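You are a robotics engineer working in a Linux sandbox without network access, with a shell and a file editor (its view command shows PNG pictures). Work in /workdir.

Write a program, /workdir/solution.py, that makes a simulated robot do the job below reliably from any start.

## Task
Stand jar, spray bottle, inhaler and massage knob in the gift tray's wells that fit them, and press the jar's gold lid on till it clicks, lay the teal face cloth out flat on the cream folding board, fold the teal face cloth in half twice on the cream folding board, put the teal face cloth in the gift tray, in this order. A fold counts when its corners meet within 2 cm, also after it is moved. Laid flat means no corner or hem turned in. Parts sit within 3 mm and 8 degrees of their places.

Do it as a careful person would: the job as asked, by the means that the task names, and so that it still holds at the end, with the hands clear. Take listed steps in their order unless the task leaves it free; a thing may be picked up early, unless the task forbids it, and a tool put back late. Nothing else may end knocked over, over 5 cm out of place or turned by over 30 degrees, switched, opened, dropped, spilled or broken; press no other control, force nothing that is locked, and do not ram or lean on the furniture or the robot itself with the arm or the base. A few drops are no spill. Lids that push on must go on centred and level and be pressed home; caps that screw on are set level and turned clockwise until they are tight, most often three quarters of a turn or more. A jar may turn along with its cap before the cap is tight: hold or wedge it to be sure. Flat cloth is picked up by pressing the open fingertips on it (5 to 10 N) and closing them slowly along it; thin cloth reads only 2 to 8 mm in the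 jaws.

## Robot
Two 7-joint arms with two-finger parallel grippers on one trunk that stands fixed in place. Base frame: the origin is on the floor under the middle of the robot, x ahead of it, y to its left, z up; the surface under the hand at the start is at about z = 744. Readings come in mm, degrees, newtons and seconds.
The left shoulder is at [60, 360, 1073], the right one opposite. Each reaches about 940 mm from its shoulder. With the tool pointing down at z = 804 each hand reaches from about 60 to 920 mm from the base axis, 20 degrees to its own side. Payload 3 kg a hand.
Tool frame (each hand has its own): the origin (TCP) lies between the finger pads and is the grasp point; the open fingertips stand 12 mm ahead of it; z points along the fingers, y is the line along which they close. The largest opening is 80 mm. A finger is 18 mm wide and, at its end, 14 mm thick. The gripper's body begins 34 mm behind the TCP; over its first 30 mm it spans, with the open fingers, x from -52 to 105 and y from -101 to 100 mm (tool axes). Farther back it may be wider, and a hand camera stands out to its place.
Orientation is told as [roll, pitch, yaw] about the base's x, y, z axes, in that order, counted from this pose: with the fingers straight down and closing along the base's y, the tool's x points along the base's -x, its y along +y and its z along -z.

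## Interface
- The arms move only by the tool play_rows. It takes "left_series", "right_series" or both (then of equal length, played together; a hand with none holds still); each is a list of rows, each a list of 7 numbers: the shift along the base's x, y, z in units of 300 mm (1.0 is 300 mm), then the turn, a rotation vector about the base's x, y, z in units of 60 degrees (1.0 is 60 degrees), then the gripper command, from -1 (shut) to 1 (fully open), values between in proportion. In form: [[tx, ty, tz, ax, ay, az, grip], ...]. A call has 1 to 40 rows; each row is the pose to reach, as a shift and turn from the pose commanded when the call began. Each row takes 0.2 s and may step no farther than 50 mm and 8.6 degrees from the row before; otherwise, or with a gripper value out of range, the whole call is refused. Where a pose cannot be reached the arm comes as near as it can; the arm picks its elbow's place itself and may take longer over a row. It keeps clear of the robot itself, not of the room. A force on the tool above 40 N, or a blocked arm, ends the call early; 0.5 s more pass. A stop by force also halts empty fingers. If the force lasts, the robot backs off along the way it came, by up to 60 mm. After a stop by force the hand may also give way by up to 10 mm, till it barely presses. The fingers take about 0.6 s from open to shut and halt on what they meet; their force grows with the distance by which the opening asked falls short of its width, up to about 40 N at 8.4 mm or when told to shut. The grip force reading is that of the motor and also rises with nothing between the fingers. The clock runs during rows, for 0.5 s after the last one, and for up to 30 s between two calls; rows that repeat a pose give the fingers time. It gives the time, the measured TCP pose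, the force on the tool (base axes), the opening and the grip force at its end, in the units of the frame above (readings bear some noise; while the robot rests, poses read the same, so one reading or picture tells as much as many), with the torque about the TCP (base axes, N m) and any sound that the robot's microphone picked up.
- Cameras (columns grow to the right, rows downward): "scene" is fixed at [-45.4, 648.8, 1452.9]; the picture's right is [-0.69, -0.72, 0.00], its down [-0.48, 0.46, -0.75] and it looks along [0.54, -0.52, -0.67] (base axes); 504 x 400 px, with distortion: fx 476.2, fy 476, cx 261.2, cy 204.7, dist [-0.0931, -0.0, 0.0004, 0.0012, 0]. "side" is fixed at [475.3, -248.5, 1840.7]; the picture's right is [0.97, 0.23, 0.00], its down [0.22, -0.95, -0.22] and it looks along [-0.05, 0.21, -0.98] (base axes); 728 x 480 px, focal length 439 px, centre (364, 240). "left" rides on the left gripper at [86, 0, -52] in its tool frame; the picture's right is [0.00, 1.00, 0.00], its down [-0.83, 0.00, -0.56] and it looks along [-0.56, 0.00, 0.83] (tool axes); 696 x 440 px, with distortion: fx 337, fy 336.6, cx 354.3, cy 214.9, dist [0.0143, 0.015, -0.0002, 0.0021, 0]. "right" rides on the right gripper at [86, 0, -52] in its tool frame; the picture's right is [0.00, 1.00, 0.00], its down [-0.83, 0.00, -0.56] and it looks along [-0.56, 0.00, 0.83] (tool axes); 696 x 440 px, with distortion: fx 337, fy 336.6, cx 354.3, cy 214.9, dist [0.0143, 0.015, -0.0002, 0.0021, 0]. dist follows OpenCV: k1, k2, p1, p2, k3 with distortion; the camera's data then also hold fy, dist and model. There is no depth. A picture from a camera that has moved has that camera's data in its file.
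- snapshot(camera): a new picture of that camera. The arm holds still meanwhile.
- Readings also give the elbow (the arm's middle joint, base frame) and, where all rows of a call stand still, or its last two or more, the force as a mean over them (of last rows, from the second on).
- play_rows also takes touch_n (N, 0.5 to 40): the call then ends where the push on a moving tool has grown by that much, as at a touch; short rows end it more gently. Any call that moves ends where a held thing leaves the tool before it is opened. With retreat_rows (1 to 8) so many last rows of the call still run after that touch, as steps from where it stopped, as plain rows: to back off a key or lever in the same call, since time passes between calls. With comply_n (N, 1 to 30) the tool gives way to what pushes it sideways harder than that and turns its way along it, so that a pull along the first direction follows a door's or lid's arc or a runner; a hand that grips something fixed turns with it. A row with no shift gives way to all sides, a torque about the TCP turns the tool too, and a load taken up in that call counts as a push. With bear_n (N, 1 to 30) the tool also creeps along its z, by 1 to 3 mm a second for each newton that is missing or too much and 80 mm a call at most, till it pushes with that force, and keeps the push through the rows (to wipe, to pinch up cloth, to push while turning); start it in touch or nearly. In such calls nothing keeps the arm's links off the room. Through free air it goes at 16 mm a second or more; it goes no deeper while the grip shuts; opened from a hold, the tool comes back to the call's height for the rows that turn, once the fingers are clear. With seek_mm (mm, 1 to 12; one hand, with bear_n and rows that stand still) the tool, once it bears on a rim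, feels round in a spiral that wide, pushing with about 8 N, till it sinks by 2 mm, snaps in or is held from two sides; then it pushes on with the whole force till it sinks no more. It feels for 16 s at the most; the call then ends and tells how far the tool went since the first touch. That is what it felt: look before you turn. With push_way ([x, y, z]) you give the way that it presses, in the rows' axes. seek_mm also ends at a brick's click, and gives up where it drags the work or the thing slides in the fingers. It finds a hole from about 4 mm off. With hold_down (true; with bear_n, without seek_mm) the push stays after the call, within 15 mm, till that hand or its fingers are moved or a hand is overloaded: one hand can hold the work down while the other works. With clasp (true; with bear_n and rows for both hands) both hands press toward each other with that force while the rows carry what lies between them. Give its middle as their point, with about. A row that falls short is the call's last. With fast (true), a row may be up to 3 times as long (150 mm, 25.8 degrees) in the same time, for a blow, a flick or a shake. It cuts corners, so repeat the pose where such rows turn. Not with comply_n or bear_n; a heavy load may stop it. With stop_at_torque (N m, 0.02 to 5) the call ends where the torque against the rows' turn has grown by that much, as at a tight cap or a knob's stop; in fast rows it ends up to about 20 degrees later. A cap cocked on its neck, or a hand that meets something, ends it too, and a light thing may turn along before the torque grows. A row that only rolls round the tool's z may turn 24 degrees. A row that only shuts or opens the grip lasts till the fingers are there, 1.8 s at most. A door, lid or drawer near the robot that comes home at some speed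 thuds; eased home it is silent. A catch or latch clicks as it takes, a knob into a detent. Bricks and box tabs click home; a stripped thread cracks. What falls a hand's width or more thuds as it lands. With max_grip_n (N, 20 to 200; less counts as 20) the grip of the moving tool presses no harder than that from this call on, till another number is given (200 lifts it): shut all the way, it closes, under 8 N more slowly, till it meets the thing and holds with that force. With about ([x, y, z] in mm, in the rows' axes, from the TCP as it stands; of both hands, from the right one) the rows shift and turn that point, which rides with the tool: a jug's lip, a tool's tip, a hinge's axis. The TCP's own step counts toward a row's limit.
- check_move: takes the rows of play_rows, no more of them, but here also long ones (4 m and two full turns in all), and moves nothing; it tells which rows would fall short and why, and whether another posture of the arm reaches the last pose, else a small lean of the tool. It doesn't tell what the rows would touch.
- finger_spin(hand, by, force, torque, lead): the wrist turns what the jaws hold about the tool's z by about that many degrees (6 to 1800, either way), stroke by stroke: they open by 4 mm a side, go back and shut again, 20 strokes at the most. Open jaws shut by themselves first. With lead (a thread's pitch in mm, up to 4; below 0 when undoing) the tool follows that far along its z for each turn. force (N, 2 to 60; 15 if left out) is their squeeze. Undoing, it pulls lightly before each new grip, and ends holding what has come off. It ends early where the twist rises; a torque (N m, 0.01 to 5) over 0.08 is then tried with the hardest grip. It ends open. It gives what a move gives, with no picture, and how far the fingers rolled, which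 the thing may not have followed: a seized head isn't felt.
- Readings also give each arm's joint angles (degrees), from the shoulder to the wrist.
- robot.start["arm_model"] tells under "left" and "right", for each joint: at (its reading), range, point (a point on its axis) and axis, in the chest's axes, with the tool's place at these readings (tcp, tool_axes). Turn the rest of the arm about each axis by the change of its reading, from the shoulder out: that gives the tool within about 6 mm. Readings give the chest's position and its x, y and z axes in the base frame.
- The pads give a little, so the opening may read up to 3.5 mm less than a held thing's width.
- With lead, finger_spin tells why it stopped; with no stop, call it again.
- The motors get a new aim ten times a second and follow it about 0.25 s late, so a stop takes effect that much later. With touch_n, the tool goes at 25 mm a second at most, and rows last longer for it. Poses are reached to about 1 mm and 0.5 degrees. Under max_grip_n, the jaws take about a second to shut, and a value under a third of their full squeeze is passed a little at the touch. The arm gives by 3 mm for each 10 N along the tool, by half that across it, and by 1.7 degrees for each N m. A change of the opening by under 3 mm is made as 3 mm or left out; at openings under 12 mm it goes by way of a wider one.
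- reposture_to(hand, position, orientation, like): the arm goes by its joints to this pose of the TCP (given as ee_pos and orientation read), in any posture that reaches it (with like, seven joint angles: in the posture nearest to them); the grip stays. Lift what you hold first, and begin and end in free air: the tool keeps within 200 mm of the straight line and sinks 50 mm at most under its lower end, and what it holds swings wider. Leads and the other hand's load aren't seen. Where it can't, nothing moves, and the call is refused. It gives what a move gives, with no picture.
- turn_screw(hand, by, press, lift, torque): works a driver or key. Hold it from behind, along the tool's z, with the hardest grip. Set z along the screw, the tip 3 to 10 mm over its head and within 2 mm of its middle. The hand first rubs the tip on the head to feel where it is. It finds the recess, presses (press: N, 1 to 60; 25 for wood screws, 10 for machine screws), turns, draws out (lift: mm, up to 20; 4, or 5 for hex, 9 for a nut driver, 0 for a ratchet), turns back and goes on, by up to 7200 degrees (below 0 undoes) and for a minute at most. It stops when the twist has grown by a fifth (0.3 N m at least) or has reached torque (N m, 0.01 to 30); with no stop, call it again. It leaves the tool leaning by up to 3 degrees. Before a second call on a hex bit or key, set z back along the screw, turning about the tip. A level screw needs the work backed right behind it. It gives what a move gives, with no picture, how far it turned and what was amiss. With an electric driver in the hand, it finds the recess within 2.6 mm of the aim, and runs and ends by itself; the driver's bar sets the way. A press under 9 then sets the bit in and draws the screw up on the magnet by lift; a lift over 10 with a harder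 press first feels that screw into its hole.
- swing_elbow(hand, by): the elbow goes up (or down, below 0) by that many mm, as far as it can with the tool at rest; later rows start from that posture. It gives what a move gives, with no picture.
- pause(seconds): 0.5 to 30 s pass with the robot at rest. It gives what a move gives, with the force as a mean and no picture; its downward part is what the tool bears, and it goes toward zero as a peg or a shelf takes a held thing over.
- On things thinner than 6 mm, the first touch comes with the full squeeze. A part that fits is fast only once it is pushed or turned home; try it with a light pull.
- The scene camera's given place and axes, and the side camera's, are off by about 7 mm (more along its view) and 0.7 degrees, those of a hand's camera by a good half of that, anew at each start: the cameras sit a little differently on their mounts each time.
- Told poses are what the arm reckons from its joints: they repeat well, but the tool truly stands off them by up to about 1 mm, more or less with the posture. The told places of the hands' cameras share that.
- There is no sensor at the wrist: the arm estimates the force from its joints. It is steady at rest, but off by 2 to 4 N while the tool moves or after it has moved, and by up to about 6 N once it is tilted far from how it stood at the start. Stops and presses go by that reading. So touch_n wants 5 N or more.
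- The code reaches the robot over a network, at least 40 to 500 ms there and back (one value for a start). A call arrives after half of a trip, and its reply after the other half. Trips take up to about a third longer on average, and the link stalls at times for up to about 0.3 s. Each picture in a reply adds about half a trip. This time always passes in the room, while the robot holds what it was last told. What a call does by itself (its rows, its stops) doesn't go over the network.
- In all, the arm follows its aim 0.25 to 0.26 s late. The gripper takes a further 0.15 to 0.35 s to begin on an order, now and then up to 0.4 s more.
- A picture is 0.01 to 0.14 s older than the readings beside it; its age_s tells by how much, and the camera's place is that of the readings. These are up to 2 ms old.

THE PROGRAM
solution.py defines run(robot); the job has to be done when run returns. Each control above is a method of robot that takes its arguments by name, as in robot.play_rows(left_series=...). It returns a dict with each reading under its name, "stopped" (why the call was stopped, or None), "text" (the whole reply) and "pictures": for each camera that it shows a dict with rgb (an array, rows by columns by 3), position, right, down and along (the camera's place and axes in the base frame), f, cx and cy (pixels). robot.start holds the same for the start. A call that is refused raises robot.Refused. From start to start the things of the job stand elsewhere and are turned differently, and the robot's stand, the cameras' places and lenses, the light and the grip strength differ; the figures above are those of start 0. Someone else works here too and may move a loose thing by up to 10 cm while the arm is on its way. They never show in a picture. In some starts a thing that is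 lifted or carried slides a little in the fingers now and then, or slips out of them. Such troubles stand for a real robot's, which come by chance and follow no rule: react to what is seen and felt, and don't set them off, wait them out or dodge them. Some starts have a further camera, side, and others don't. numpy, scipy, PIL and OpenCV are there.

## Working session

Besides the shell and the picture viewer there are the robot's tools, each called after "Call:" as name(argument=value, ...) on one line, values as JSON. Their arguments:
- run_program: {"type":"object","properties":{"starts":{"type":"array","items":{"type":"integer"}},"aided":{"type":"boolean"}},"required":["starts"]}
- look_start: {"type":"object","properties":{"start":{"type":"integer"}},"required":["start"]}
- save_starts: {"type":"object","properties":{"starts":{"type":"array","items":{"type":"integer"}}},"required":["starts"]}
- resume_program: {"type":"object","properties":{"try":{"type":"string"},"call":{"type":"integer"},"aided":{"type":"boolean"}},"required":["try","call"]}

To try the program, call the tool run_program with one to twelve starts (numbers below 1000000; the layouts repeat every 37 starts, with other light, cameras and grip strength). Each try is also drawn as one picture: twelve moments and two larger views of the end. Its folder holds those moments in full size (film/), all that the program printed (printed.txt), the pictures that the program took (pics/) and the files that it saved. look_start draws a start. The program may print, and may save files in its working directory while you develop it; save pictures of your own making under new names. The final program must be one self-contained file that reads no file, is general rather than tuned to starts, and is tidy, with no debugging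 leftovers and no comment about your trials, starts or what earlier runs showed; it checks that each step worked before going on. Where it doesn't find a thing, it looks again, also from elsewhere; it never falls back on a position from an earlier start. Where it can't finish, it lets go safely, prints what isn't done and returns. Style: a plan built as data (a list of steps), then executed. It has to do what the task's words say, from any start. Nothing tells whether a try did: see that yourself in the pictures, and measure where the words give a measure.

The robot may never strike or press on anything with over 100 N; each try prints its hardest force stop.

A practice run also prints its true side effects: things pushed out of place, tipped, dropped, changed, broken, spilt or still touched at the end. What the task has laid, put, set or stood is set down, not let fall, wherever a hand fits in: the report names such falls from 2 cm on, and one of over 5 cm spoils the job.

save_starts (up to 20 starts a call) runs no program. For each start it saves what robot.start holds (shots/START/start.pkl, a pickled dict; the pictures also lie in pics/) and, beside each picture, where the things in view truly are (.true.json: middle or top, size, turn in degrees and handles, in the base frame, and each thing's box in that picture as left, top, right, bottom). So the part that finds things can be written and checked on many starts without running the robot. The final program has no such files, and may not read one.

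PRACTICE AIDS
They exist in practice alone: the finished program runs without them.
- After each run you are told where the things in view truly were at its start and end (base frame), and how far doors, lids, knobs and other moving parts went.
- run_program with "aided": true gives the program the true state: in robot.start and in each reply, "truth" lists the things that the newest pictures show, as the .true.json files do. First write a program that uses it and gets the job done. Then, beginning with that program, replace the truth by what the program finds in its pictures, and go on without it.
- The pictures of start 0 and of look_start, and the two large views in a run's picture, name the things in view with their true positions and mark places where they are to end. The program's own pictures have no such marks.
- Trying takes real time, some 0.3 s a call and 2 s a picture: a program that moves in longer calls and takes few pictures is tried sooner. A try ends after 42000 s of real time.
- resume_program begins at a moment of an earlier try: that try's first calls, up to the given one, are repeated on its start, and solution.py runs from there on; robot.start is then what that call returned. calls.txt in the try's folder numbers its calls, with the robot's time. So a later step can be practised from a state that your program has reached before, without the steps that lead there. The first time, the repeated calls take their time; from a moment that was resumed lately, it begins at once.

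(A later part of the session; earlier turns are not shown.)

Call:
run_program(starts=[174,175,176,177,178,179,180,181,182,183,184,185], aided=false)

```text
start 174: the program ran to its end; ended at 1263 s after 480 calls; force stops 1, the hardest at 40 N; side effects: none; picture: runs/051_start174/film.png
truly, at the start (base frame, mm): brown gift tray middle [666.0, -44.0, 755.0], turned -89.0 degrees; green balm jar middle [558.0, 494.0, 759.0], turned -125.0 degrees; sealed spray bottle middle [643.0, 501.0, 779.0], turned -17.0 degrees; white inhaler stick middle [807.0, 584.0, 773.0], turned 27.0 degrees; wooden massage knob middle [741.0, 671.0, 769.0], turned -114.0 degrees; gold lid middle [772.0, 527.0, 748.0], turned -174.0 degrees; teal face cloth middle [568.0, 651.0, 764.0], its own corners [[659.0, 671.0, 746.0], [552.0, 589.0, 743.0], [548.0, 520.0, 743.0], [621.0, 747.0, 743.0]], 24% lying open; cream folding board top [672.0, 275.0, 744.0], turned -90.0 degrees; gift tray top [634.0, -44.0, 744.0], turned -89.0 degrees; blue spray box middle [525.0, -285.0, 781.0], turned 0.0 degrees
truly, at the end (base frame, mm): brown gift tray middle [666.0, -44.0, 755.0], turned -89.0 degrees; green balm jar middle [762.0, 28.0, 763.0], turned 91.0 degrees; sealed spray bottle middle [764.0, -26.0, 783.0], turned -77.0 degrees; white inhaler stick middle [765.0, -70.0, 777.0], turned 8.0 degrees; wooden massage knob middle [766.0, -114.0, 773.0], turned 166.0 degrees; gold lid middle [762.0, 28.0, 782.0], turned 95.0 degrees; teal face cloth middle [630.0, -17.0, 756.0], its own corners [[697.0, 54.0, 753.0], [700.0, 54.0, 758.0], [704.0, 47.0, 771.0], [695.0, 54.0, 747.0]], 25% lying open; cream folding board top [672.0, 275.0, 744.0], turned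 -90.0 degrees; gift tray top [634.0, -45.0, 744.0], turned -89.0 degrees; red inhaler box middle [529.0, -489.0, 781.0], turned 0.0 degrees; yellow balm box middle [525.0, -421.0, 781.0], turned 0.0 degrees; purple roll-on box middle [529.0, -353.0, 781.0], turned 0.0 degrees; small brown order carton left bottom flap middle [473.0, -640.0, 748.0], turned to 0.0 degrees (shut 90.0, open 0.0); blue spray box middle [525.0, -285.0, 781.0], turned 0.0 degrees; small brown order carton front bottom flap middle [469.0, -665.0, 742.0], turned to 0.0 degrees (shut 90.0, open 0.0); small brown order carton left wall middle [560.0, -640.0, 748.0], turned to 2.0 degrees (shut 90.0, open 0.0)
truly, parts that move: small brown order carton left bottom flap turns from 90 (shut) to 0 (open) degrees: 0 at the start, 0 to 0 on the way, 0 at the end; small brown order carton left wall turns from 90 (shut) to 0 (open) degrees: 2 at the start, 2 to 2 on the way, 2 at the end; small brown order carton front bottom flap turns from 90 (shut) to 0 (open) degrees: 0 at the start, 0 to 0 on the way, 0 at the end

start 175: the program ran to its end; ended at 677 s after 277 calls; force stops 0; side effects: none; picture: runs/051_start175/film.png
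truly, at the start (base frame, mm): brown gift tray middle [594.0, -11.0, 755.0], turned -83.0 degrees; green balm jar middle [604.0, 686.0, 759.0], turned -154.0 degrees; sealed spray bottle middle [717.0, 693.0, 779.0], turned 151.0 degrees; white inhaler stick middle [514.0, 553.0, 773.0], turned 110.0 degrees; wooden massage knob middle [662.0, 762.0, 769.0], turned 77.0 degrees; gold lid middle [708.0, 621.0, 748.0], turned 155.0 degrees; teal face cloth middle [444.0, 647.0, 763.0], its own corners [[537.0, 663.0, 743.0], [420.0, 588.0, 743.0], [415.0, 520.0, 743.0], [512.0, 718.0, 743.0]], 27% lying open; cream folding board top [572.0, 325.0, 744.0], turned -90.0 degrees; gift tray top [562.0, -15.0, 744.0], turned -83.0 degrees; open bottle of rub middle [165.0, 936.0, 771.0], turned -43.0 degrees; open bottle of rub middle [225.0, 936.0, 771.0], turned 4.0 degrees; open bottle of rub middle [285.0, 936.0, 771.0], turned 51.0 degrees; small blue tray middle [225.0, 965.0, 747.0], turned -90.0 degrees; open bottle of rub middle [165.0, 994.0, 771.0], turned 98.0 degrees; open bottle of rub middle [225.0, 994.0, 771.0], turned 145.0 degrees; open bottle of rub middle [285.0, 994.0, 771.0], turned -168.0 degrees
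truly, at the end (base frame, mm): brown gift tray middle [595.0, -11.0, 755.0], turned -83.0 degrees; green balm jar middle [685.0, 69.0, 763.0], turned 165.0 degrees; sealed spray bottle middle [690.0, 16.0, 783.0], turned 81.0 degrees; white inhaler stick middle [696.0, -27.0, 777.0], turned 51.0 degrees; wooden massage knob middle [702.0, -71.0, 773.0], turned -4.0 degrees; gold lid middle [685.0, 69.0, 782.0], turned 84.0 degrees; teal face cloth middle [560.0, 11.0, 757.0], its own corners [[623.0, 89.0, 760.0], [613.0, 89.0, 750.0], [631.0, 80.0, 750.0], [613.0, 89.0, 770.0]], 25% lying open; cream folding board top [572.0, 325.0, 744.0], turned -90.0 degrees; gift tray top [563.0, -15.0, 744.0], turned -83.0 degrees; red inhaler box middle [429.0, -439.0, 781.0], turned 0.0 degrees; yellow balm box middle [425.0, -371.0, 781.0], turned 0.0 degrees; small brown order carton left bottom flap middle [373.0, -590.0, 748.0], turned to 0.0 degrees (shut 90.0, open 0.0); purple roll-on box middle [429.0, -303.0, 781.0], turned 0.0 degrees; small brown order carton front bottom flap middle [369.0, -615.0, 742.0], turned to 0.0 degrees (shut 90.0, open 0.0); small brown order carton left wall middle [460.0, -590.0, 748.0], turned to 2.0 degrees (shut 90.0, open 0.0); small brown order carton middle [460.0, -615.0, 742.0], turned -90.0 degrees
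truly, parts that move: small brown order carton left wall turns from 90 (shut) to 0 (open) degrees: 2 at the start, 2 to 2 on the way, 2 at the end; small brown order carton left top flap turns from 90 (shut) to 0 (open) degrees: 0 at the start, 0 to 0 on the way, 0 at the end; small brown order carton front top flap turns from 90 (shut) to 0 (open) degrees: 0 at the start, 0 to 0 on the way, 0 at the end; small brown order carton left bottom flap turns from 90 (shut) to 0 (open) degrees: 0 at the start, 0 to 0 on the way, 0 at the end; small brown order carton front bottom flap turns from 90 (shut) to 0 (open) degrees: 0 at the start, 0 to 0 on the way, 0 at the end

start 176: the program ran to its end; ended at 1493 s after 607 calls; force stops 0; side effects: none; picture: runs/051_start176/film.png
truly, at the start (base frame, mm): brown gift tray middle [589.0, -294.0, 755.0], turned -85.0 degrees; green balm jar middle [757.0, 291.0, 759.0], turned -122.0 degrees; sealed spray bottle middle [829.0, 210.0, 779.0], turned 165.0 degrees; white inhaler stick middle [824.0, 282.0, 773.0], turned 121.0 degrees; wooden massage knob middle [603.0, 308.0, 769.0], turned -111.0 degrees; gold lid middle [680.0, 294.0, 748.0], turned -100.0 degrees; teal face cloth middle [460.0, 391.0, 758.0], its own corners [[562.0, 432.0, 743.0], [500.0, 326.0, 743.0], [450.0, 259.0, 745.0], [444.0, 460.0, 773.0]], 34% lying open; cream folding board top [622.0, 25.0, 744.0], turned -90.0 degrees; gift tray top [557.0, -297.0, 744.0], turned -85.0 degrees; open bottle of rub middle [335.0, 636.0, 771.0], turned 51.0 degrees; open bottle of rub middle [275.0, 636.0, 771.0], turned 4.0 degrees
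truly, at the end (base frame, mm): brown gift tray middle [590.0, -294.0, 755.0], turned -85.0 degrees; green balm jar middle [682.0, -215.0, 763.0], turned 179.0 degrees; sealed spray bottle middle [687.0, -269.0, 783.0], turned 97.0 degrees; white inhaler stick middle [690.0, -313.0, 777.0], turned 42.0 degrees; wooden massage knob middle [693.0, -357.0, 773.0], turned 154.0 degrees; gold lid middle [682.0, -215.0, 782.0], turned -140.0 degrees; teal face cloth middle [552.0, -269.0, 757.0], its own corners [[623.0, -193.0, 749.0], [613.0, -199.0, 769.0], [610.0, -194.0, 765.0], [616.0, -194.0, 754.0]], 26% lying open; cream folding board top [622.0, 25.0, 744.0], turned -90.0 degrees; gift tray top [558.0, -296.0, 744.0], turned -85.0 degrees; open bottle of rub middle [335.0, 636.0, 771.0], turned 51.0 degrees; open bottle of rub middle [275.0, 636.0, 771.0], turned 4.0 degrees; blue spray box middle [475.0, -535.0, 781.0], turned 0.0 degrees; open bottle of rub middle [335.0, 694.0, 771.0], turned -168.0 degrees; open bottle of rub middle [215.0, 636.0, 771.0], turned -43.0 degrees; open bottle of rub middle [275.0, 694.0, 771.0], turned 145.0 degrees; purple roll-on box middle [479.0, -603.0, 781.0], turned 0.0 degrees

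start 177: the program ran to its end; ended at 2773 s after 757 calls; force stops 0; side effects: none; picture: runs/051_start177/film.png
truly, at the start (base frame, mm): brown gift tray middle [633.0, -262.0, 755.0], turned 84.0 degrees; green balm jar middle [756.0, 478.0, 759.0], turned -73.0 degrees; sealed spray bottle middle [690.0, 498.0, 779.0], turned -164.0 degrees; white inhaler stick middle [761.0, 565.0, 773.0], turned 40.0 degrees; wooden massage knob middle [556.0, 331.0, 769.0], turned 26.0 degrees; gold lid middle [645.0, 411.0, 748.0], turned 73.0 degrees; teal face cloth middle [481.0, 380.0, 763.0], its own corners [[573.0, 428.0, 743.0], [551.0, 347.0, 743.0], [445.0, 246.0, 755.0], [506.0, 463.0, 761.0]], 30% lying open; cream folding board top [572.0, 75.0, 744.0], turned -90.0 degrees; gift tray top [665.0, -265.0, 744.0], turned 84.0 degrees
truly, at the end (base frame, mm): brown gift tray middle [632.0, -262.0, 755.0], turned 84.0 degrees; green balm jar middle [527.0, -320.0, 763.0], turned -154.0 degrees; sealed spray bottle middle [533.0, -267.0, 783.0], turned 126.0 degrees; white inhaler stick middle [539.0, -222.0, 777.0], turned 161.0 degrees; wooden massage knob middle [542.0, -178.0, 773.0], turned 160.0 degrees; gold lid middle [527.0, -320.0, 782.0], turned 3.0 degrees; teal face cloth middle [669.0, -239.0, 756.0], its own corners [[748.0, -177.0, 755.0], [753.0, -185.0, 751.0], [749.0, -182.0, 767.0], [745.0, -176.0, 761.0]], 26% lying open; cream folding board top [572.0, 75.0, 744.0], turned -90.0 degrees; gift tray top [665.0, -265.0, 744.0], turned 84.0 degrees; blue spray box middle [425.0, -485.0, 781.0], turned 0.0 degrees; purple roll-on box middle [429.0, -553.0, 781.0], turned 0.0 degrees; yellow balm box middle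 [425.0, -621.0, 781.0], turned 0.0 degrees; open bottle of rub middle [285.0, 686.0, 771.0], turned 51.0 degrees; open bottle of rub middle [225.0, 686.0, 771.0], turned 4.0 degrees; open bottle of rub middle [285.0, 744.0, 771.0], turned -168.0 degrees; red inhaler box middle [429.0, -689.0, 781.0], turned 0.0 degrees
Could not stand the massage knob in its well: the massage knob did not get to its place
Could not stand the massage knob in its well: the massage knob did not get to its place

start 178: the program ran to its end; ended at 612 s after 292 calls; force stops 1, the hardest at 40 N; side effects: none; picture: runs/051_start178/film.png
truly, at the start (base frame, mm): brown gift tray middle [605.0, -296.0, 755.0], turned -96.0 degrees; green balm jar middle [747.0, 298.0, 759.0], turned 87.0 degrees; sealed spray bottle middle [616.0, 333.0, 779.0], turned -135.0 degrees; white inhaler stick middle [587.0, 497.0, 773.0], turned -74.0 degrees; wooden massage knob middle [515.0, 246.0, 769.0], turned 175.0 degrees; gold lid middle [667.0, 424.0, 748.0], turned -52.0 degrees; teal face cloth middle [469.0, 386.0, 762.0], its own corners [[569.0, 413.0, 743.0], [480.0, 323.0, 743.0], [481.0, 268.0, 749.0], [515.0, 474.0, 750.0]], 25% lying open; cream folding board top [622.0, 25.0, 744.0], turned -90.0 degrees; gift tray top [573.0, -292.0, 744.0], turned -96.0 degrees
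truly, at the end (base frame, mm): brown gift tray middle [605.0, -295.0, 755.0], turned -96.0 degrees; green balm jar middle [709.0, -235.0, 763.0], turned 28.0 degrees; sealed spray bottle middle [705.0, -287.0, 783.0], turned -156.0 degrees; white inhaler stick middle [699.0, -333.0, 777.0], turned -104.0 degrees; wooden massage knob middle [695.0, -376.0, 773.0], turned 55.0 degrees; gold lid middle [709.0, -235.0, 783.0], turned -102.0 degrees; teal face cloth middle [572.0, -263.0, 757.0], its own corners [[659.0, -209.0, 751.0], [651.0, -206.0, 758.0], [647.0, -201.0, 759.0], [646.0, -205.0, 778.0]], 25% lying open; cream folding board top [622.0, 25.0, 744.0], turned -90.0 degrees; gift tray top [573.0, -292.0, 744.0], turned -96.0 degrees; open bottle of rub middle [335.0, 636.0, 771.0], turned 51.0 degrees; open bottle of rub middle [275.0, 636.0, 771.0], turned 4.0 degrees; blue spray box middle [475.0, -535.0, 781.0], turned 0.0 degrees; open bottle of rub middle [335.0, 694.0, 771.0], turned -168.0 degrees; open bottle of rub middle [215.0, 636.0, 771.0], turned -43.0 degrees; open bottle of rub middle [275.0, 694.0, 771.0], turned 145.0 degrees; purple roll-on box middle [479.0, -603.0, 781.0], turned 0.0 degrees

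start 179: the program ran to its end; ended at 670 s after 306 calls; force stops 0; side effects: none; picture: runs/051_start179/film.png
truly, at the start (base frame, mm): brown gift tray middle [649.0, -299.0, 755.0], turned -88.0 degrees; green balm jar middle [731.0, 460.0, 759.0], turned -26.0 degrees; sealed spray bottle middle [800.0, 449.0, 779.0], turned -94.0 degrees; white inhaler stick middle [674.0, 450.0, 773.0], turned 128.0 degrees; wooden massage knob middle [684.0, 325.0, 769.0], turned -99.0 degrees; gold lid middle [579.0, 260.0, 748.0], turned 125.0 degrees; teal face cloth middle [506.0, 392.0, 767.0], its own corners [[593.0, 430.0, 746.0], [521.0, 339.0, 743.0], [466.0, 291.0, 751.0], [524.0, 501.0, 743.0]], 23% lying open; cream folding board top [622.0, 25.0, 744.0], turned -90.0 degrees; gift tray top [617.0, -300.0, 744.0], turned -88.0 degrees; open bottle of rub middle [335.0, 636.0, 771.0], turned 51.0 degrees
truly, at the end (base frame, mm): brown gift tray middle [649.0, -298.0, 755.0], turned -88.0 degrees; green balm jar middle [744.0, -224.0, 763.0], turned -117.0 degrees; sealed spray bottle middle [747.0, -277.0, 783.0], turned 157.0 degrees; white inhaler stick middle [749.0, -322.0, 777.0], turned -14.0 degrees; wooden massage knob middle [749.0, -365.0, 773.0], turned 140.0 degrees; gold lid middle [744.0, -224.0, 782.0], turned 5.0 degrees; teal face cloth middle [612.0, -271.0, 757.0], its own corners [[689.0, -206.0, 764.0], [672.0, -199.0, 747.0], [682.0, -200.0, 755.0], [679.0, -200.0, 760.0]], 25% lying open; cream folding board top [622.0, 25.0, 744.0], turned -90.0 degrees; gift tray top [617.0, -300.0, 744.0], turned -88.0 degrees; open bottle of rub middle [335.0, 636.0, 771.0], turned 51.0 degrees; open bottle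 of rub middle [275.0, 636.0, 771.0], turned 4.0 degrees; blue spray box middle [475.0, -535.0, 781.0], turned 0.0 degrees; open bottle of rub middle [335.0, 694.0, 771.0], turned -168.0 degrees; open bottle of rub middle [215.0, 636.0, 771.0], turned -43.0 degrees; open bottle of rub middle [275.0, 694.0, 771.0], turned 145.0 degrees; purple roll-on box middle [479.0, -603.0, 781.0], turned 0.0 degrees

start 180: the program ran to its end; ended at 548 s after 251 calls; force stops 0; side effects: none; picture: runs/051_start180/film.png
truly, at the start (base frame, mm): brown gift tray middle [655.0, -311.0, 755.0], turned 87.0 degrees; green balm jar middle [756.0, 414.0, 759.0], turned -137.0 degrees; sealed spray bottle middle [737.0, 504.0, 779.0], turned 177.0 degrees; white inhaler stick middle [635.0, 251.0, 773.0], turned -14.0 degrees; wooden massage knob middle [613.0, 300.0, 769.0], turned -20.0 degrees; gold lid middle [753.0, 317.0, 748.0], turned 46.0 degrees; teal face cloth middle [499.0, 408.0, 763.0], its own corners [[593.0, 406.0, 748.0], [487.0, 343.0, 743.0], [461.0, 284.0, 747.0], [571.0, 518.0, 749.0]], 25% lying open; cream folding board top [622.0, 25.0, 744.0], turned -90.0 degrees; gift tray top [687.0, -313.0, 744.0], turned 87.0 degrees; open bottle of rub middle [335.0, 636.0, 771.0], turned 51.0 degrees
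truly, at the end (base frame, mm): brown gift tray middle [655.0, -311.0, 755.0], turned 87.0 degrees; green balm jar middle [554.0, -377.0, 763.0], turned 162.0 degrees; sealed spray bottle middle [556.0, -324.0, 783.0], turned 117.0 degrees; white inhaler stick middle [558.0, -279.0, 777.0], turned -44.0 degrees; wooden massage knob middle [560.0, -235.0, 773.0], turned -60.0 degrees; gold lid middle [554.0, -377.0, 782.0], turned -83.0 degrees; teal face cloth middle [690.0, -285.0, 756.0], its own corners [[764.0, -219.0, 756.0], [769.0, -225.0, 751.0], [764.0, -221.0, 767.0], [763.0, -219.0, 762.0]], 25% lying open; cream folding board top [622.0, 25.0, 744.0], turned -90.0 degrees; gift tray top [687.0, -313.0, 744.0], turned 87.0 degrees; open bottle of rub middle [335.0, 636.0, 771.0], turned 51.0 degrees; open bottle of rub middle [275.0, 636.0, 771.0], turned 4.0 degrees; blue spray box middle [475.0, -535.0, 781.0], turned 0.0 degrees; open bottle of rub middle [335.0, 694.0, 771.0], turned -168.0 degrees; open bottle of rub middle [215.0, 636.0, 771.0], turned -43.0 degrees; open bottle of rub middle [275.0, 694.0, 771.0], turned 145.0 degrees; purple roll-on box middle [479.0, -603.0, 781.0], turned 0.0 degrees

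start 181: the program ran to its end; ended at 1140 s after 452 calls; force stops 1, the hardest at 40 N; side effects: none; picture: runs/051_start181/film.png
truly, at the start (base frame, mm): brown gift tray middle [656.0, -114.0, 755.0], turned -91.0 degrees; green balm jar middle [797.0, 471.0, 759.0], turned -166.0 degrees; sealed spray bottle middle [645.0, 467.0, 779.0], turned -35.0 degrees; white inhaler stick middle [749.0, 532.0, 773.0], turned -7.0 degrees; wooden massage knob middle [773.0, 609.0, 769.0], turned -158.0 degrees; gold lid middle [609.0, 540.0, 748.0], turned 27.0 degrees; teal face cloth middle [490.0, 619.0, 761.0], its own corners [[604.0, 614.0, 754.0], [513.0, 551.0, 743.0], [432.0, 503.0, 748.0], [475.0, 755.0, 746.0]], 32% lying open; cream folding board top [622.0, 225.0, 744.0], turned -90.0 degrees; gift tray top [623.0, -114.0, 744.0], turned -91.0 degrees
truly, at the end (base frame, mm): brown gift tray middle [655.0, -114.0, 755.0], turned -91.0 degrees; green balm jar middle [754.0, -46.0, 763.0], turned -177.0 degrees; sealed spray bottle middle [753.0, -98.0, 783.0], turned -95.0 degrees; white inhaler stick middle [753.0, -144.0, 777.0], turned -88.0 degrees; wooden massage knob middle [753.0, -189.0, 773.0], turned 52.0 degrees; gold lid middle [754.0, -46.0, 782.0], turned -124.0 degrees; teal face cloth middle [622.0, -87.0, 757.0], its own corners [[693.0, -18.0, 761.0], [687.0, -17.0, 754.0], [697.0, -19.0, 749.0], [695.0, -22.0, 768.0]], 26% lying open; cream folding board top [622.0, 225.0, 744.0], turned -90.0 degrees; gift tray top [623.0, -114.0, 744.0], turned -91.0 degrees; yellow balm box middle [475.0, -471.0, 781.0], turned 0.0 degrees; red inhaler box middle [479.0, -539.0, 781.0], turned 0.0 degrees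; purple roll-on box middle [479.0, -403.0, 781.0], turned 0.0 degrees; blue spray box middle [475.0, -335.0, 781.0], turned 0.0 degrees; small brown order carton left bottom flap middle [423.0, -690.0, 748.0], turned to 0.0 degrees (shut 90.0, open 0.0); open bottle of rub middle [335.0, 836.0, 771.0], turned 51.0 degrees; small brown order carton front bottom flap middle [419.0, -715.0, 742.0], turned to 0.0 degrees (shut 90.0, open 0.0)
truly, parts that move: small brown order carton left bottom flap turns from 90 (shut) to 0 (open) degrees: 0 at the start, 0 to 0 on the way, 0 at the end; small brown order carton front bottom flap turns from 90 (shut) to 0 (open) degrees: 0 at the start, 0 to 0 on the way, 0 at the end

start 182: the program ran to its end; ended at 1478 s after 588 calls; force stops 0; side effects: none; picture: runs/051_start182/film.png
truly, at the start (base frame, mm): brown gift tray middle [679.0, -288.0, 755.0], turned -80.0 degrees; green balm jar middle [798.0, 273.0, 759.0], turned 66.0 degrees; sealed spray bottle middle [508.0, 244.0, 779.0], turned -80.0 degrees; white inhaler stick middle [648.0, 383.0, 773.0], turned -24.0 degrees; wooden massage knob middle [683.0, 264.0, 769.0], turned -69.0 degrees; gold lid middle [795.0, 462.0, 748.0], turned -80.0 degrees; teal face cloth middle [527.0, 419.0, 764.0], its own corners [[619.0, 439.0, 743.0], [530.0, 325.0, 743.0], [540.0, 290.0, 743.0], [565.0, 516.0, 743.0]], 27% lying open; cream folding board top [622.0, 25.0, 744.0], turned -90.0 degrees; gift tray top [647.0, -293.0, 744.0], turned -80.0 degrees
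truly, at the end (base frame, mm): brown gift tray middle [680.0, -287.0, 755.0], turned -81.0 degrees; green balm jar middle [765.0, -201.0, 763.0], turned 17.0 degrees; sealed spray bottle middle [773.0, -253.0, 783.0], turned -160.0 degrees; white inhaler stick middle [781.0, -298.0, 777.0], turned -134.0 degrees; wooden massage knob middle [788.0, -342.0, 773.0], turned -169.0 degrees; gold lid middle [765.0, -201.0, 782.0], turned 172.0 degrees; teal face cloth middle [640.0, -265.0, 756.0], its own corners [[699.0, -188.0, 770.0], [695.0, -185.0, 759.0], [703.0, -184.0, 752.0], [698.0, -185.0, 747.0]], 25% lying open; cream folding board top [622.0, 25.0, 744.0], turned -90.0 degrees; gift tray top [648.0, -292.0, 744.0], turned -81.0 degrees; open bottle of rub middle [275.0, 636.0, 771.0], turned 4.0 degrees; blue spray box middle [475.0, -535.0, 781.0], turned 0.0 degrees; open bottle of rub middle [215.0, 636.0, 771.0], turned -43.0 degrees; purple roll-on box middle [479.0, -603.0, 781.0], turned 0.0 degrees; small blue tray middle [275.0, 665.0, 747.0], turned -90.0 degrees; yellow balm box middle [475.0, -671.0, 781.0], turned 0.0 degrees; red inhaler box middle [479.0, -739.0, 781.0], turned 0.0 degrees

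start 183: the program ran to its end; ended at 1465 s after 509 calls; force stops 0; side effects: none; picture: runs/051_start183/film.png
truly, at the start (base frame, mm): brown gift tray middle [614.0, -243.0, 755.0], turned -91.0 degrees; green balm jar middle [696.0, 367.0, 759.0], turned 61.0 degrees; sealed spray bottle middle [729.0, 446.0, 779.0], turned 88.0 degrees; white inhaler stick middle [539.0, 285.0, 773.0], turned 97.0 degrees; wooden massage knob middle [591.0, 455.0, 769.0], turned 20.0 degrees; gold lid middle [552.0, 348.0, 748.0], turned -167.0 degrees; teal face cloth middle [442.0, 389.0, 766.0], its own corners [[532.0, 422.0, 749.0], [460.0, 308.0, 743.0], [428.0, 282.0, 743.0], [498.0, 503.0, 748.0]], 24% lying open; cream folding board top [572.0, 75.0, 744.0], turned -90.0 degrees; gift tray top [581.0, -242.0, 744.0], turned -91.0 degrees
truly, at the end (base frame, mm): brown gift tray middle [615.0, -245.0, 755.0], turned -92.0 degrees; green balm jar middle [715.0, -177.0, 763.0], turned 40.0 degrees; sealed spray bottle middle [713.0, -231.0, 783.0], turned 48.0 degrees; white inhaler stick middle [713.0, -276.0, 777.0], turned 86.0 degrees; wooden massage knob middle [711.0, -320.0, 773.0], turned -40.0 degrees; gold lid middle [715.0, -177.0, 782.0], turned -44.0 degrees; teal face cloth middle [583.0, -215.0, 757.0], its own corners [[654.0, -148.0, 759.0], [659.0, -152.0, 755.0], [655.0, -148.0, 750.0], [654.0, -155.0, 768.0]], 24% lying open; cream folding board top [572.0, 75.0, 744.0], turned -90.0 degrees; gift tray top [583.0, -244.0, 744.0], turned -92.0 degrees; blue spray box middle [425.0, -485.0, 781.0], turned 0.0 degrees; purple roll-on box middle [429.0, -553.0, 781.0], turned 0.0 degrees; yellow balm box middle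 [425.0, -621.0, 781.0], turned 0.0 degrees; open bottle of rub middle [285.0, 686.0, 771.0], turned 51.0 degrees; open bottle of rub middle [225.0, 686.0, 771.0], turned 4.0 degrees; open bottle of rub middle [285.0, 744.0, 771.0], turned -168.0 degrees; red inhaler box middle [429.0, -689.0, 781.0], turned 0.0 degrees

start 184: the program ran to its end; ended at 519 s after 241 calls; force stops 2, the hardest at 40 N; side effects: none; picture: runs/051_start184/film.png
truly, at the start (base frame, mm): brown gift tray middle [475.0, -308.0, 755.0], turned -100.0 degrees; green balm jar middle [617.0, 345.0, 759.0], turned -92.0 degrees; sealed spray bottle middle [674.0, 349.0, 779.0], turned 92.0 degrees; white inhaler stick middle [504.0, 367.0, 773.0], turned 34.0 degrees; wooden massage knob middle [665.0, 445.0, 769.0], turned -122.0 degrees; gold lid middle [508.0, 269.0, 748.0], turned 81.0 degrees; teal face cloth middle [377.0, 391.0, 764.0], its own corners [[476.0, 434.0, 744.0], [400.0, 335.0, 743.0], [352.0, 293.0, 743.0], [425.0, 510.0, 743.0]], 25% lying open; cream folding board top [522.0, 25.0, 744.0], turned -90.0 degrees; gift tray top [443.0, -302.0, 744.0], turned -100.0 degrees
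truly, at the end (base frame, mm): brown gift tray middle [475.0, -307.0, 755.0], turned -100.0 degrees; green balm jar middle [585.0, -255.0, 763.0], turned -122.0 degrees; sealed spray bottle middle [574.0, -307.0, 783.0], turned 31.0 degrees; white inhaler stick middle [567.0, -353.0, 777.0], turned 52.0 degrees; wooden massage knob middle [559.0, -395.0, 773.0], turned 65.0 degrees; gold lid middle [585.0, -255.0, 783.0], turned 71.0 degrees; teal face cloth middle [446.0, -271.0, 758.0], its own corners [[526.0, -218.0, 762.0], [527.0, -219.0, 772.0], [530.0, -218.0, 747.0], [523.0, -218.0, 755.0]], 24% lying open; cream folding board top [522.0, 25.0, 744.0], turned -90.0 degrees; gift tray top [443.0, -301.0, 744.0], turned -100.0 degrees; blue spray box middle [375.0, -535.0, 781.0], turned 0.0 degrees; purple roll-on box middle [379.0, -603.0, 781.0], turned 0.0 degrees; yellow balm box middle [375.0, -671.0, 781.0], turned 0.0 degrees; small blue tray middle [175.0, 665.0, 747.0], turned -90.0 degrees; red inhaler box middle [379.0, -739.0, 781.0], turned 0.0 degrees; capping leaflet middle [459.0, 850.0, 873.0], turned -90.0 degrees

start 185: the program ran to its end; ended at 503 s after 246 calls; force stops 0; side effects: none; picture: runs/051_start185/film.png
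truly, at the start (base frame, mm): brown gift tray middle [522.0, -301.0, 755.0], turned 99.0 degrees; green balm jar middle [542.0, 438.0, 759.0], turned -14.0 degrees; sealed spray bottle middle [637.0, 462.0, 779.0], turned -94.0 degrees; white inhaler stick middle [687.0, 348.0, 773.0], turned -50.0 degrees; wooden massage knob middle [452.0, 235.0, 769.0], turned -108.0 degrees; gold lid middle [593.0, 276.0, 748.0], turned -10.0 degrees; teal face cloth middle [394.0, 374.0, 762.0], its own corners [[477.0, 422.0, 753.0], [417.0, 305.0, 743.0], [395.0, 250.0, 743.0], [434.0, 507.0, 743.0]], 28% lying open; cream folding board top [522.0, 25.0, 744.0], turned -90.0 degrees; gift tray top [554.0, -296.0, 744.0], turned 99.0 degrees
truly, at the end (base frame, mm): brown gift tray middle [523.0, -300.0, 755.0], turned 99.0 degrees; green balm jar middle [438.0, -385.0, 763.0], turned -135.0 degrees; sealed spray bottle middle [430.0, -331.0, 783.0], turned -164.0 degrees; white inhaler stick middle [423.0, -288.0, 777.0], turned -110.0 degrees; wooden massage knob middle [415.0, -244.0, 773.0], turned -148.0 degrees; gold lid middle [438.0, -385.0, 782.0], turned -80.0 degrees; teal face cloth middle [551.0, -269.0, 756.0], its own corners [[613.0, -187.0, 752.0], [606.0, -188.0, 759.0], [616.0, -195.0, 773.0], [611.0, -190.0, 747.0]], 25% lying open; cream folding board top [522.0, 25.0, 744.0], turned -90.0 degrees; gift tray top [555.0, -295.0, 744.0], turned 99.0 degrees; blue spray box middle [375.0, -535.0, 781.0], turned 0.0 degrees; purple roll-on box middle [379.0, -603.0, 781.0], turned 0.0 degrees; open bottle of rub middle [235.0, 636.0, 771.0], turned 51.0 degrees; open bottle of rub middle [235.0, 694.0, 771.0], turned -168.0 degrees; yellow balm box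 middle [375.0, -671.0, 781.0], turned 0.0 degrees; open bottle of rub middle [175.0, 636.0, 771.0], turned 4.0 degrees; open bottle of rub middle [175.0, 694.0, 771.0], turned 145.0 degrees
```

```bash
cd /workdir; cmp solution.py scratch/final_v1.py && echo same; python3 - <<'E'
import itertools,numpy as np
C={174:[[697,54,753],[700,54,758],[704,47,771],[695,54,747]],175:[[623,89,760],[613,89,750],[631,80,750],[613,89,770]],
176:[[623,-193,749],[613,-199,769],[610,-194,765],[616,-194,754]],177:[[748,-177,755],[753,-185,751],[749,-182,767],[745,-176,761]],
178:[[659,-209,751],[651,-206,758],[647,-201,759],[646,-205,778]],179:[[689,-206,764],[672,-199,747],[682,-200,755],[679,-200,760]],
180:[[764,-219,756],[769,-225,751],[764,-221,767],[763,-219,762]],181:[[693,-18,761],[687,-17,754],[697,-19,749],[695,-22,768]],
182:[[699,-188,770],[695,-185,759],[703,-184,752],[698,-185,747]],183:[[654,-148,759],[659,-152,755],[655,-148,750],[654,-155,768]],
184:[[526,-218,762],[527,-219,772],[530,-218,747],[523,-218,755]],185:[[613,-187,752],[606,-188,759],[616,-195,773],[611,-190,747]]}
for k,c in C.items():
    c=np.array(c,float); P=list(itertools.combinations(c,2))
    print(k,'horizontal %.1f'%max(np.linalg.norm((a-b)[:2]) for a,b in P),'3D %.1f'%max(np.linalg.norm(a-b) for a,b in P))
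E
for s in 174 175 176 177 178 179 180 181 182 183 184 185; do echo -n "$s: "; grep -c "left the tool" runs/051_start$s/calls.txt | tr '\n' ' '; grep -o "thud\|snap" runs/051_start$s/calls.txt | sort | uniq -c | tr '\n' ' '; echo; done; head -c 900 runs/051_start177/calls.txt; ls runs/051_start177 runs/051_start177/film
```

```text
same
174 horizontal 11.4 3D 26.6
175 horizontal 20.1 3D 28.4
176 horizontal 13.0 3D 23.2
177 horizontal 12.0 3D 16.8
178 horizontal 14.4 3D 30.2
179 horizontal 18.4 3D 25.0
180 horizontal 8.5 3D 17.2
181 horizontal 10.2 3D 19.3
182 horizontal 8.1 3D 23.2
183 horizontal 7.1 3D 19.3
184 horizontal 7.0 3D 25.2
185 horizontal 12.2 3D 26.9
174: 0     114 snap 
175: 0      66 snap 
176: 0     131 snap 
177: 0     199 snap 
178: 0      73 snap 
179: 0      73 snap 
180: 0      64 snap 
181: 0     104 snap 
182: 0     127 snap 
183: 0     110 snap 
184: 0      64 snap 
185: 0      64 snap 
1 1.8 s play_rows
2 2.0 s snapshot
3 2.4 s snapshot
4 5.1 s play_rows
5 7.5 s play_rows
6 7.8 s snapshot
7 10.6 s play_rows
8 10.8 s snapshot
9 15.4 s play_rows
10 19.4 s play_rows
11 19.7 s snapshot
12 22.8 s play_rows
13 23.0 s snapshot
14 30.1 s play_rows
15 30.4 s snapshot
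16 36.6 s play_rows
17 36.8 s snapshot
18 38.5 s play_rows
19 39.7 s play_rows
20 41.5 s play_rows
21 41.7 s snapshot
22 47.1 s play_rows
23 48.4 s play_rows
24 49.7 s play_rows
25 50.8 s play_rows
26 55.2 s play_rows
27 59.2 s play_rows
28 59.4 s snapshot
29 65.1 s play_rows
30 69.4 s play_rows
31 69.6 s snapshot
32 78.1 s play_rows
33 82.4 s play_rows
34 82.5 s snapshot
35 84.0 s play_rows
36 85.3 s play_rows
37 87.3 s play_rows
38 87.6 s snapshot
39 91.1 s play_rows
40 91.3 s snapshot
41 92.9 s play_rows
42 94.9 s play_rows
43 96.2 s play_rows
44 97.3 s play_rows
45 97.5 s snapshot
46 99.5 s play_rows
47 102.0 sruns/051_start177:
calls.txt
film
film.png
pics
printed.txt
solution.py

runs/051_start177/film:
00_0s.png
01_55s.png
02_116s.png
03_187s.png
04_308s.png
05_552s.png
06_871s.png
07_1145s.png
08_1435s.png
09_1824s.png
10_2295s.png
11_2773s.png
```

View /workdir/runs/051_start177/film.png

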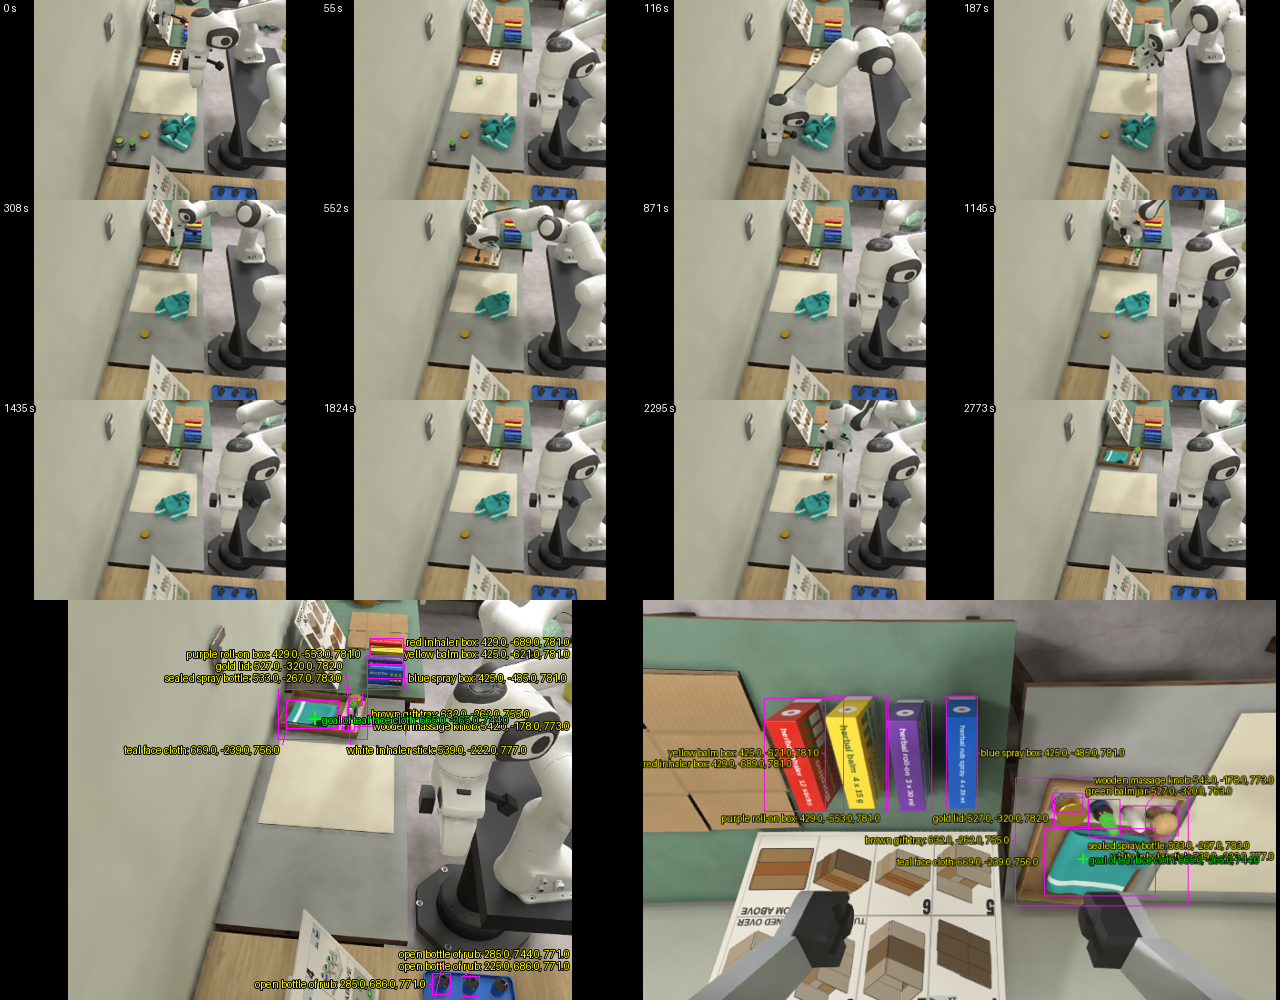

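```bash
cd /workdir; cat runs/051_start175/pics/$(ls runs/051_start175/pics | grep json | tail -1); echo; ls runs/051_start175/pics | grep png | tr '\n' ' '; echo; tail -5 runs/051_start175/calls.txt; cat tools/off.py; sed -n '/^class Camera/,/^def /p' src/20_view.py | head -70
```

```text
{"position": [591.6, -4.2, 1029.8], "right": [-0.001, 1.0, -0.0004], "down": [0.9263, 0.0011, 0.377], "along": [0.377, -0.0, -0.9263], "f": 337.0, "cx": 354.3, "cy": 214.9, "fy": 336.6, "dist": [0.0143, 0.015, -0.0002, 0.0021, 0], "model": "radial", "age_s": 0.023}
000_left.png 000_right.png 000_scene.png 000_side.png 002_left.png 003_right.png 007_right.png 010_right.png 014_left.png 017_left.png 020_left.png 022_left.png 027_left.png 030_left.png 036_left.png 040_left.png 043_left.png 048_left.png 051_left.png 057_left.png 061_left.png 064_left.png 069_left.png 072_left.png 078_left.png 081_left.png 084_left.png 088_left.png 091_left.png 096_left.png 100_left.png 103_left.png 107_left.png 110_left.png 116_left.png 120_left.png 122_left.png 132_right.png 136_left.png 139_left.png 152_left.png 154_left.png 165_left.png 167_left.png 183_left.png 185_left.png 188_right.png 203_left.png 209_left.png 211_right.png 227_left.png 229_left.png 231_right.png 247_left.png 249_left.png 252_right.png 265_left.png 267_left.png 269_left.png 271_left.png 281_left.png 283_left.png 286_right.png 289_left.png 303_right.png 307_left.png 309_left.png 317_left.png 319_left.png 323_right.png 
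272 661.9 s snapshot
273 666.5 s play_rows
274 670.9 s play_rows
275 671.1 s snapshot
276 676.6 s play_rows
import sys,json,glob,os,time,re,pickle
sys.path.insert(0,'/workdir/tools')
from mont import mont
import numpy as np, cv2
np.set_printoptions(precision=2,suppress=True,linewidth=200)
import types,builtins
builtins.log=lambda *a:None
sol=types.ModuleType('sol'); sys.modules['sol']=sol
for f in sorted(glob.glob('/workdir/src/*.py')):
    exec(compile(open(f).read(),f,'exec'),sol.__dict__)
globals().update({k:v for k,v in sol.__dict__.items() if not k.startswith('__')})
def pic(f):
    d=json.load(open(f[:-4]+'.json')); d['rgb']=cv2.cvtColor(cv2.imread(f),cv2.COLOR_BGR2RGB); return d
def run8(d):
    m=json.load(open(d+'/meta.json')); fs=[f for f in sorted(glob.glob(d+'/pics/*.png')) if not os.path.basename(f).startswith('000')]
    out=[]
    for f,(c,tag,p,R) in zip(fs,m['tags']):
        v=View(pic(f),Pose(np.array(p),np.array(R)),80); v.f=f
        out.append((c,tag,v))
    return out,m['T']
def bgr(i): return cv2.cvtColor(i,cv2.COLOR_RGB2BGR)
def cal8(d):
    vs,T=run8(d)
    b=find_board([v for c,tag,v in vs if tag=='survey'])
    Bs={}
    for h in HANDS:
        cam=Camera([v for c,tag,v in vs if c==h and tag in('survey','cal')],b); assert cam.fits
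        Bs[h]=cam.board
        for c,tag,v in vs:
            if c==h: cam.adopt(v)
    return vs,T,Bs
NAMES=dict(zip(['green balm jar','sealed spray bottle','white inhaler stick','wooden massage knob','gold lid'],THINGS))
def truth(n):
    T={}
    for f in glob.glob(f'/workdir/shots/{n}/**/*.true.json',recursive=True):
        d=json.load(open(f)); d=d if isinstance(d,list) else d.get('things',d)
        for t in d: T[t['name']]=t
    return T
def room_of(n):
    T=truth(n); B=np.array(T['cream folding board']['top'][:2]); r=Room(B); t=T['brown gift tray']; r.tray=Tray(np.array(t['centre'][:2]),t['yaw'])
    for k,th in NAMES.items(): r.stances[th]=upright([*T[k]['centre'][:2],740])
    return r
def looks(d):
    """{debug call number: (View, record)} of a run."""
    ps=sorted(glob.glob(d+'/v*.pkl'),key=lambda f:int(os.path.basename(f)[1:-4])); fs=sorted([f for f in glob.glob(d+'/pics/*.png') if not os.path.basename(f).startswith('000') and ('left' in f[-9:] or 'right' in f[-10:])],key=lambda f:int(os.path.basename(f).split('_')[0]))
    import re
    ns=[int(n) for n in re.findall(r'^#(\d+) look',open(d+'/log.txt').read(),re.M)]
    if len(ns)>len(ps) and len(ns)<=len(fs): return {n:(f'{d}/v{n:03d}.pkl',f) for n,f in zip(ns,fs)}
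    return {int(os.path.basename(p)[1:-4]):(p,f) for p,f in zip(ps,fs[len(fs)-len(ps):])}
def load(d,n):
    p,f=looks(d)[n]; r=pickle.load(open(p,'rb'))
    v=View(pic(f),Pose(*r['pose']),r['opening']); v.f=f
    cams=r['cams'] if r['hand'] in r['cams'] else pickle.load(open(list(looks(d).values())[-1][0],'rb'))['cams']
    c=Camera.__new__(Camera); c.__dict__.update(cams[r['hand']]); c.adopt(v)
    return v,r
class Camera:
    """A hand camera's mount and colour cast, fitted to its pictures of the board and of its own fingers."""

    def __init__(self, views, middle):
        pads = find_pads(views)
        expected = np.array([0, 0, 0, 0, 0, 0, *middle, 0, EDGE_BLOOM])
        doubt = np.array([3, 3, 6, 0.35, 0.35, 0.35, 20, 20, 0.5, 0.4])

        def misfit(values, edges):
            parts = [(values - expected) / doubt]
            for view, (pixels, angles) in zip(views, edges):
                view.correct(values[:6])
                if len(pixels):
                    a = np.radians(values[8] + angles)
                    x, y = (view.on_plane(pixels, BOARD_Z) - values[6:8]).T
                    parts.append(x * np.cos(a) + y * np.sin(a) - BOARD_HALF - values[9])
                if pads is not None:
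                    parts.append((view.project(view.tool_point(PAD_SPOT * [[1, -1, 1], [1, 1, 1]])) - pads).ravel() / 1.5)
            return np.concatenate(parts)

        values = expected
        for reach in (20.0, 8.0):
            edges = [board_edges(view, values[6:9], reach) for view in views]
            values = least_squares(misfit, values, args=(edges,), loss="soft_l1", f_scale=reach / 8, max_nfev=20).x
            left_over = np.abs(misfit(values, edges))
        self.mount, self.board = values[:6], values[6:8]
        self.fits = pads is not None and len(left_over) > 100 and np.median(left_over) < 0.8
        samples = [view.sample(at_height(self.board + 110 * ring(24), BOARD_Z)[None]) for view in views]
        self.cream = np.median(np.vstack([values[seen] for values, seen in samples]), 0)

    def adopt(self, view):
        view.correct(self.mount)
        view.colour -= self.cream
        view.hide_fingers(2.5)
        return view


# ---------------------------------------------------------------- the tray

WOOD = (0.19, -0.26), (0.07, 0.09)      # a tint and its spread
TEAL = (-0.96, 0.08), (0.36, 0.22)


class Tray(namedtuple("Tray", "middle yaw")):
    def point(self, xy):
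        return self.middle + np.asarray(xy, float)[..., :2] @ spin(self.yaw).T

    def local(self, xy):
        return (np.asarray(xy, float)[..., :2] - self.middle) @ spin(self.yaw)

    def covers(self, xy, margin=0.0):
        return bool((np.abs(self.local(xy)) < TRAY_HALF + margin).all())

    def well(self, name):
        return at_height(self.point(WELLS[name]), TRAY_FLOOR_Z)


def sight_tray(view, low, high):
```

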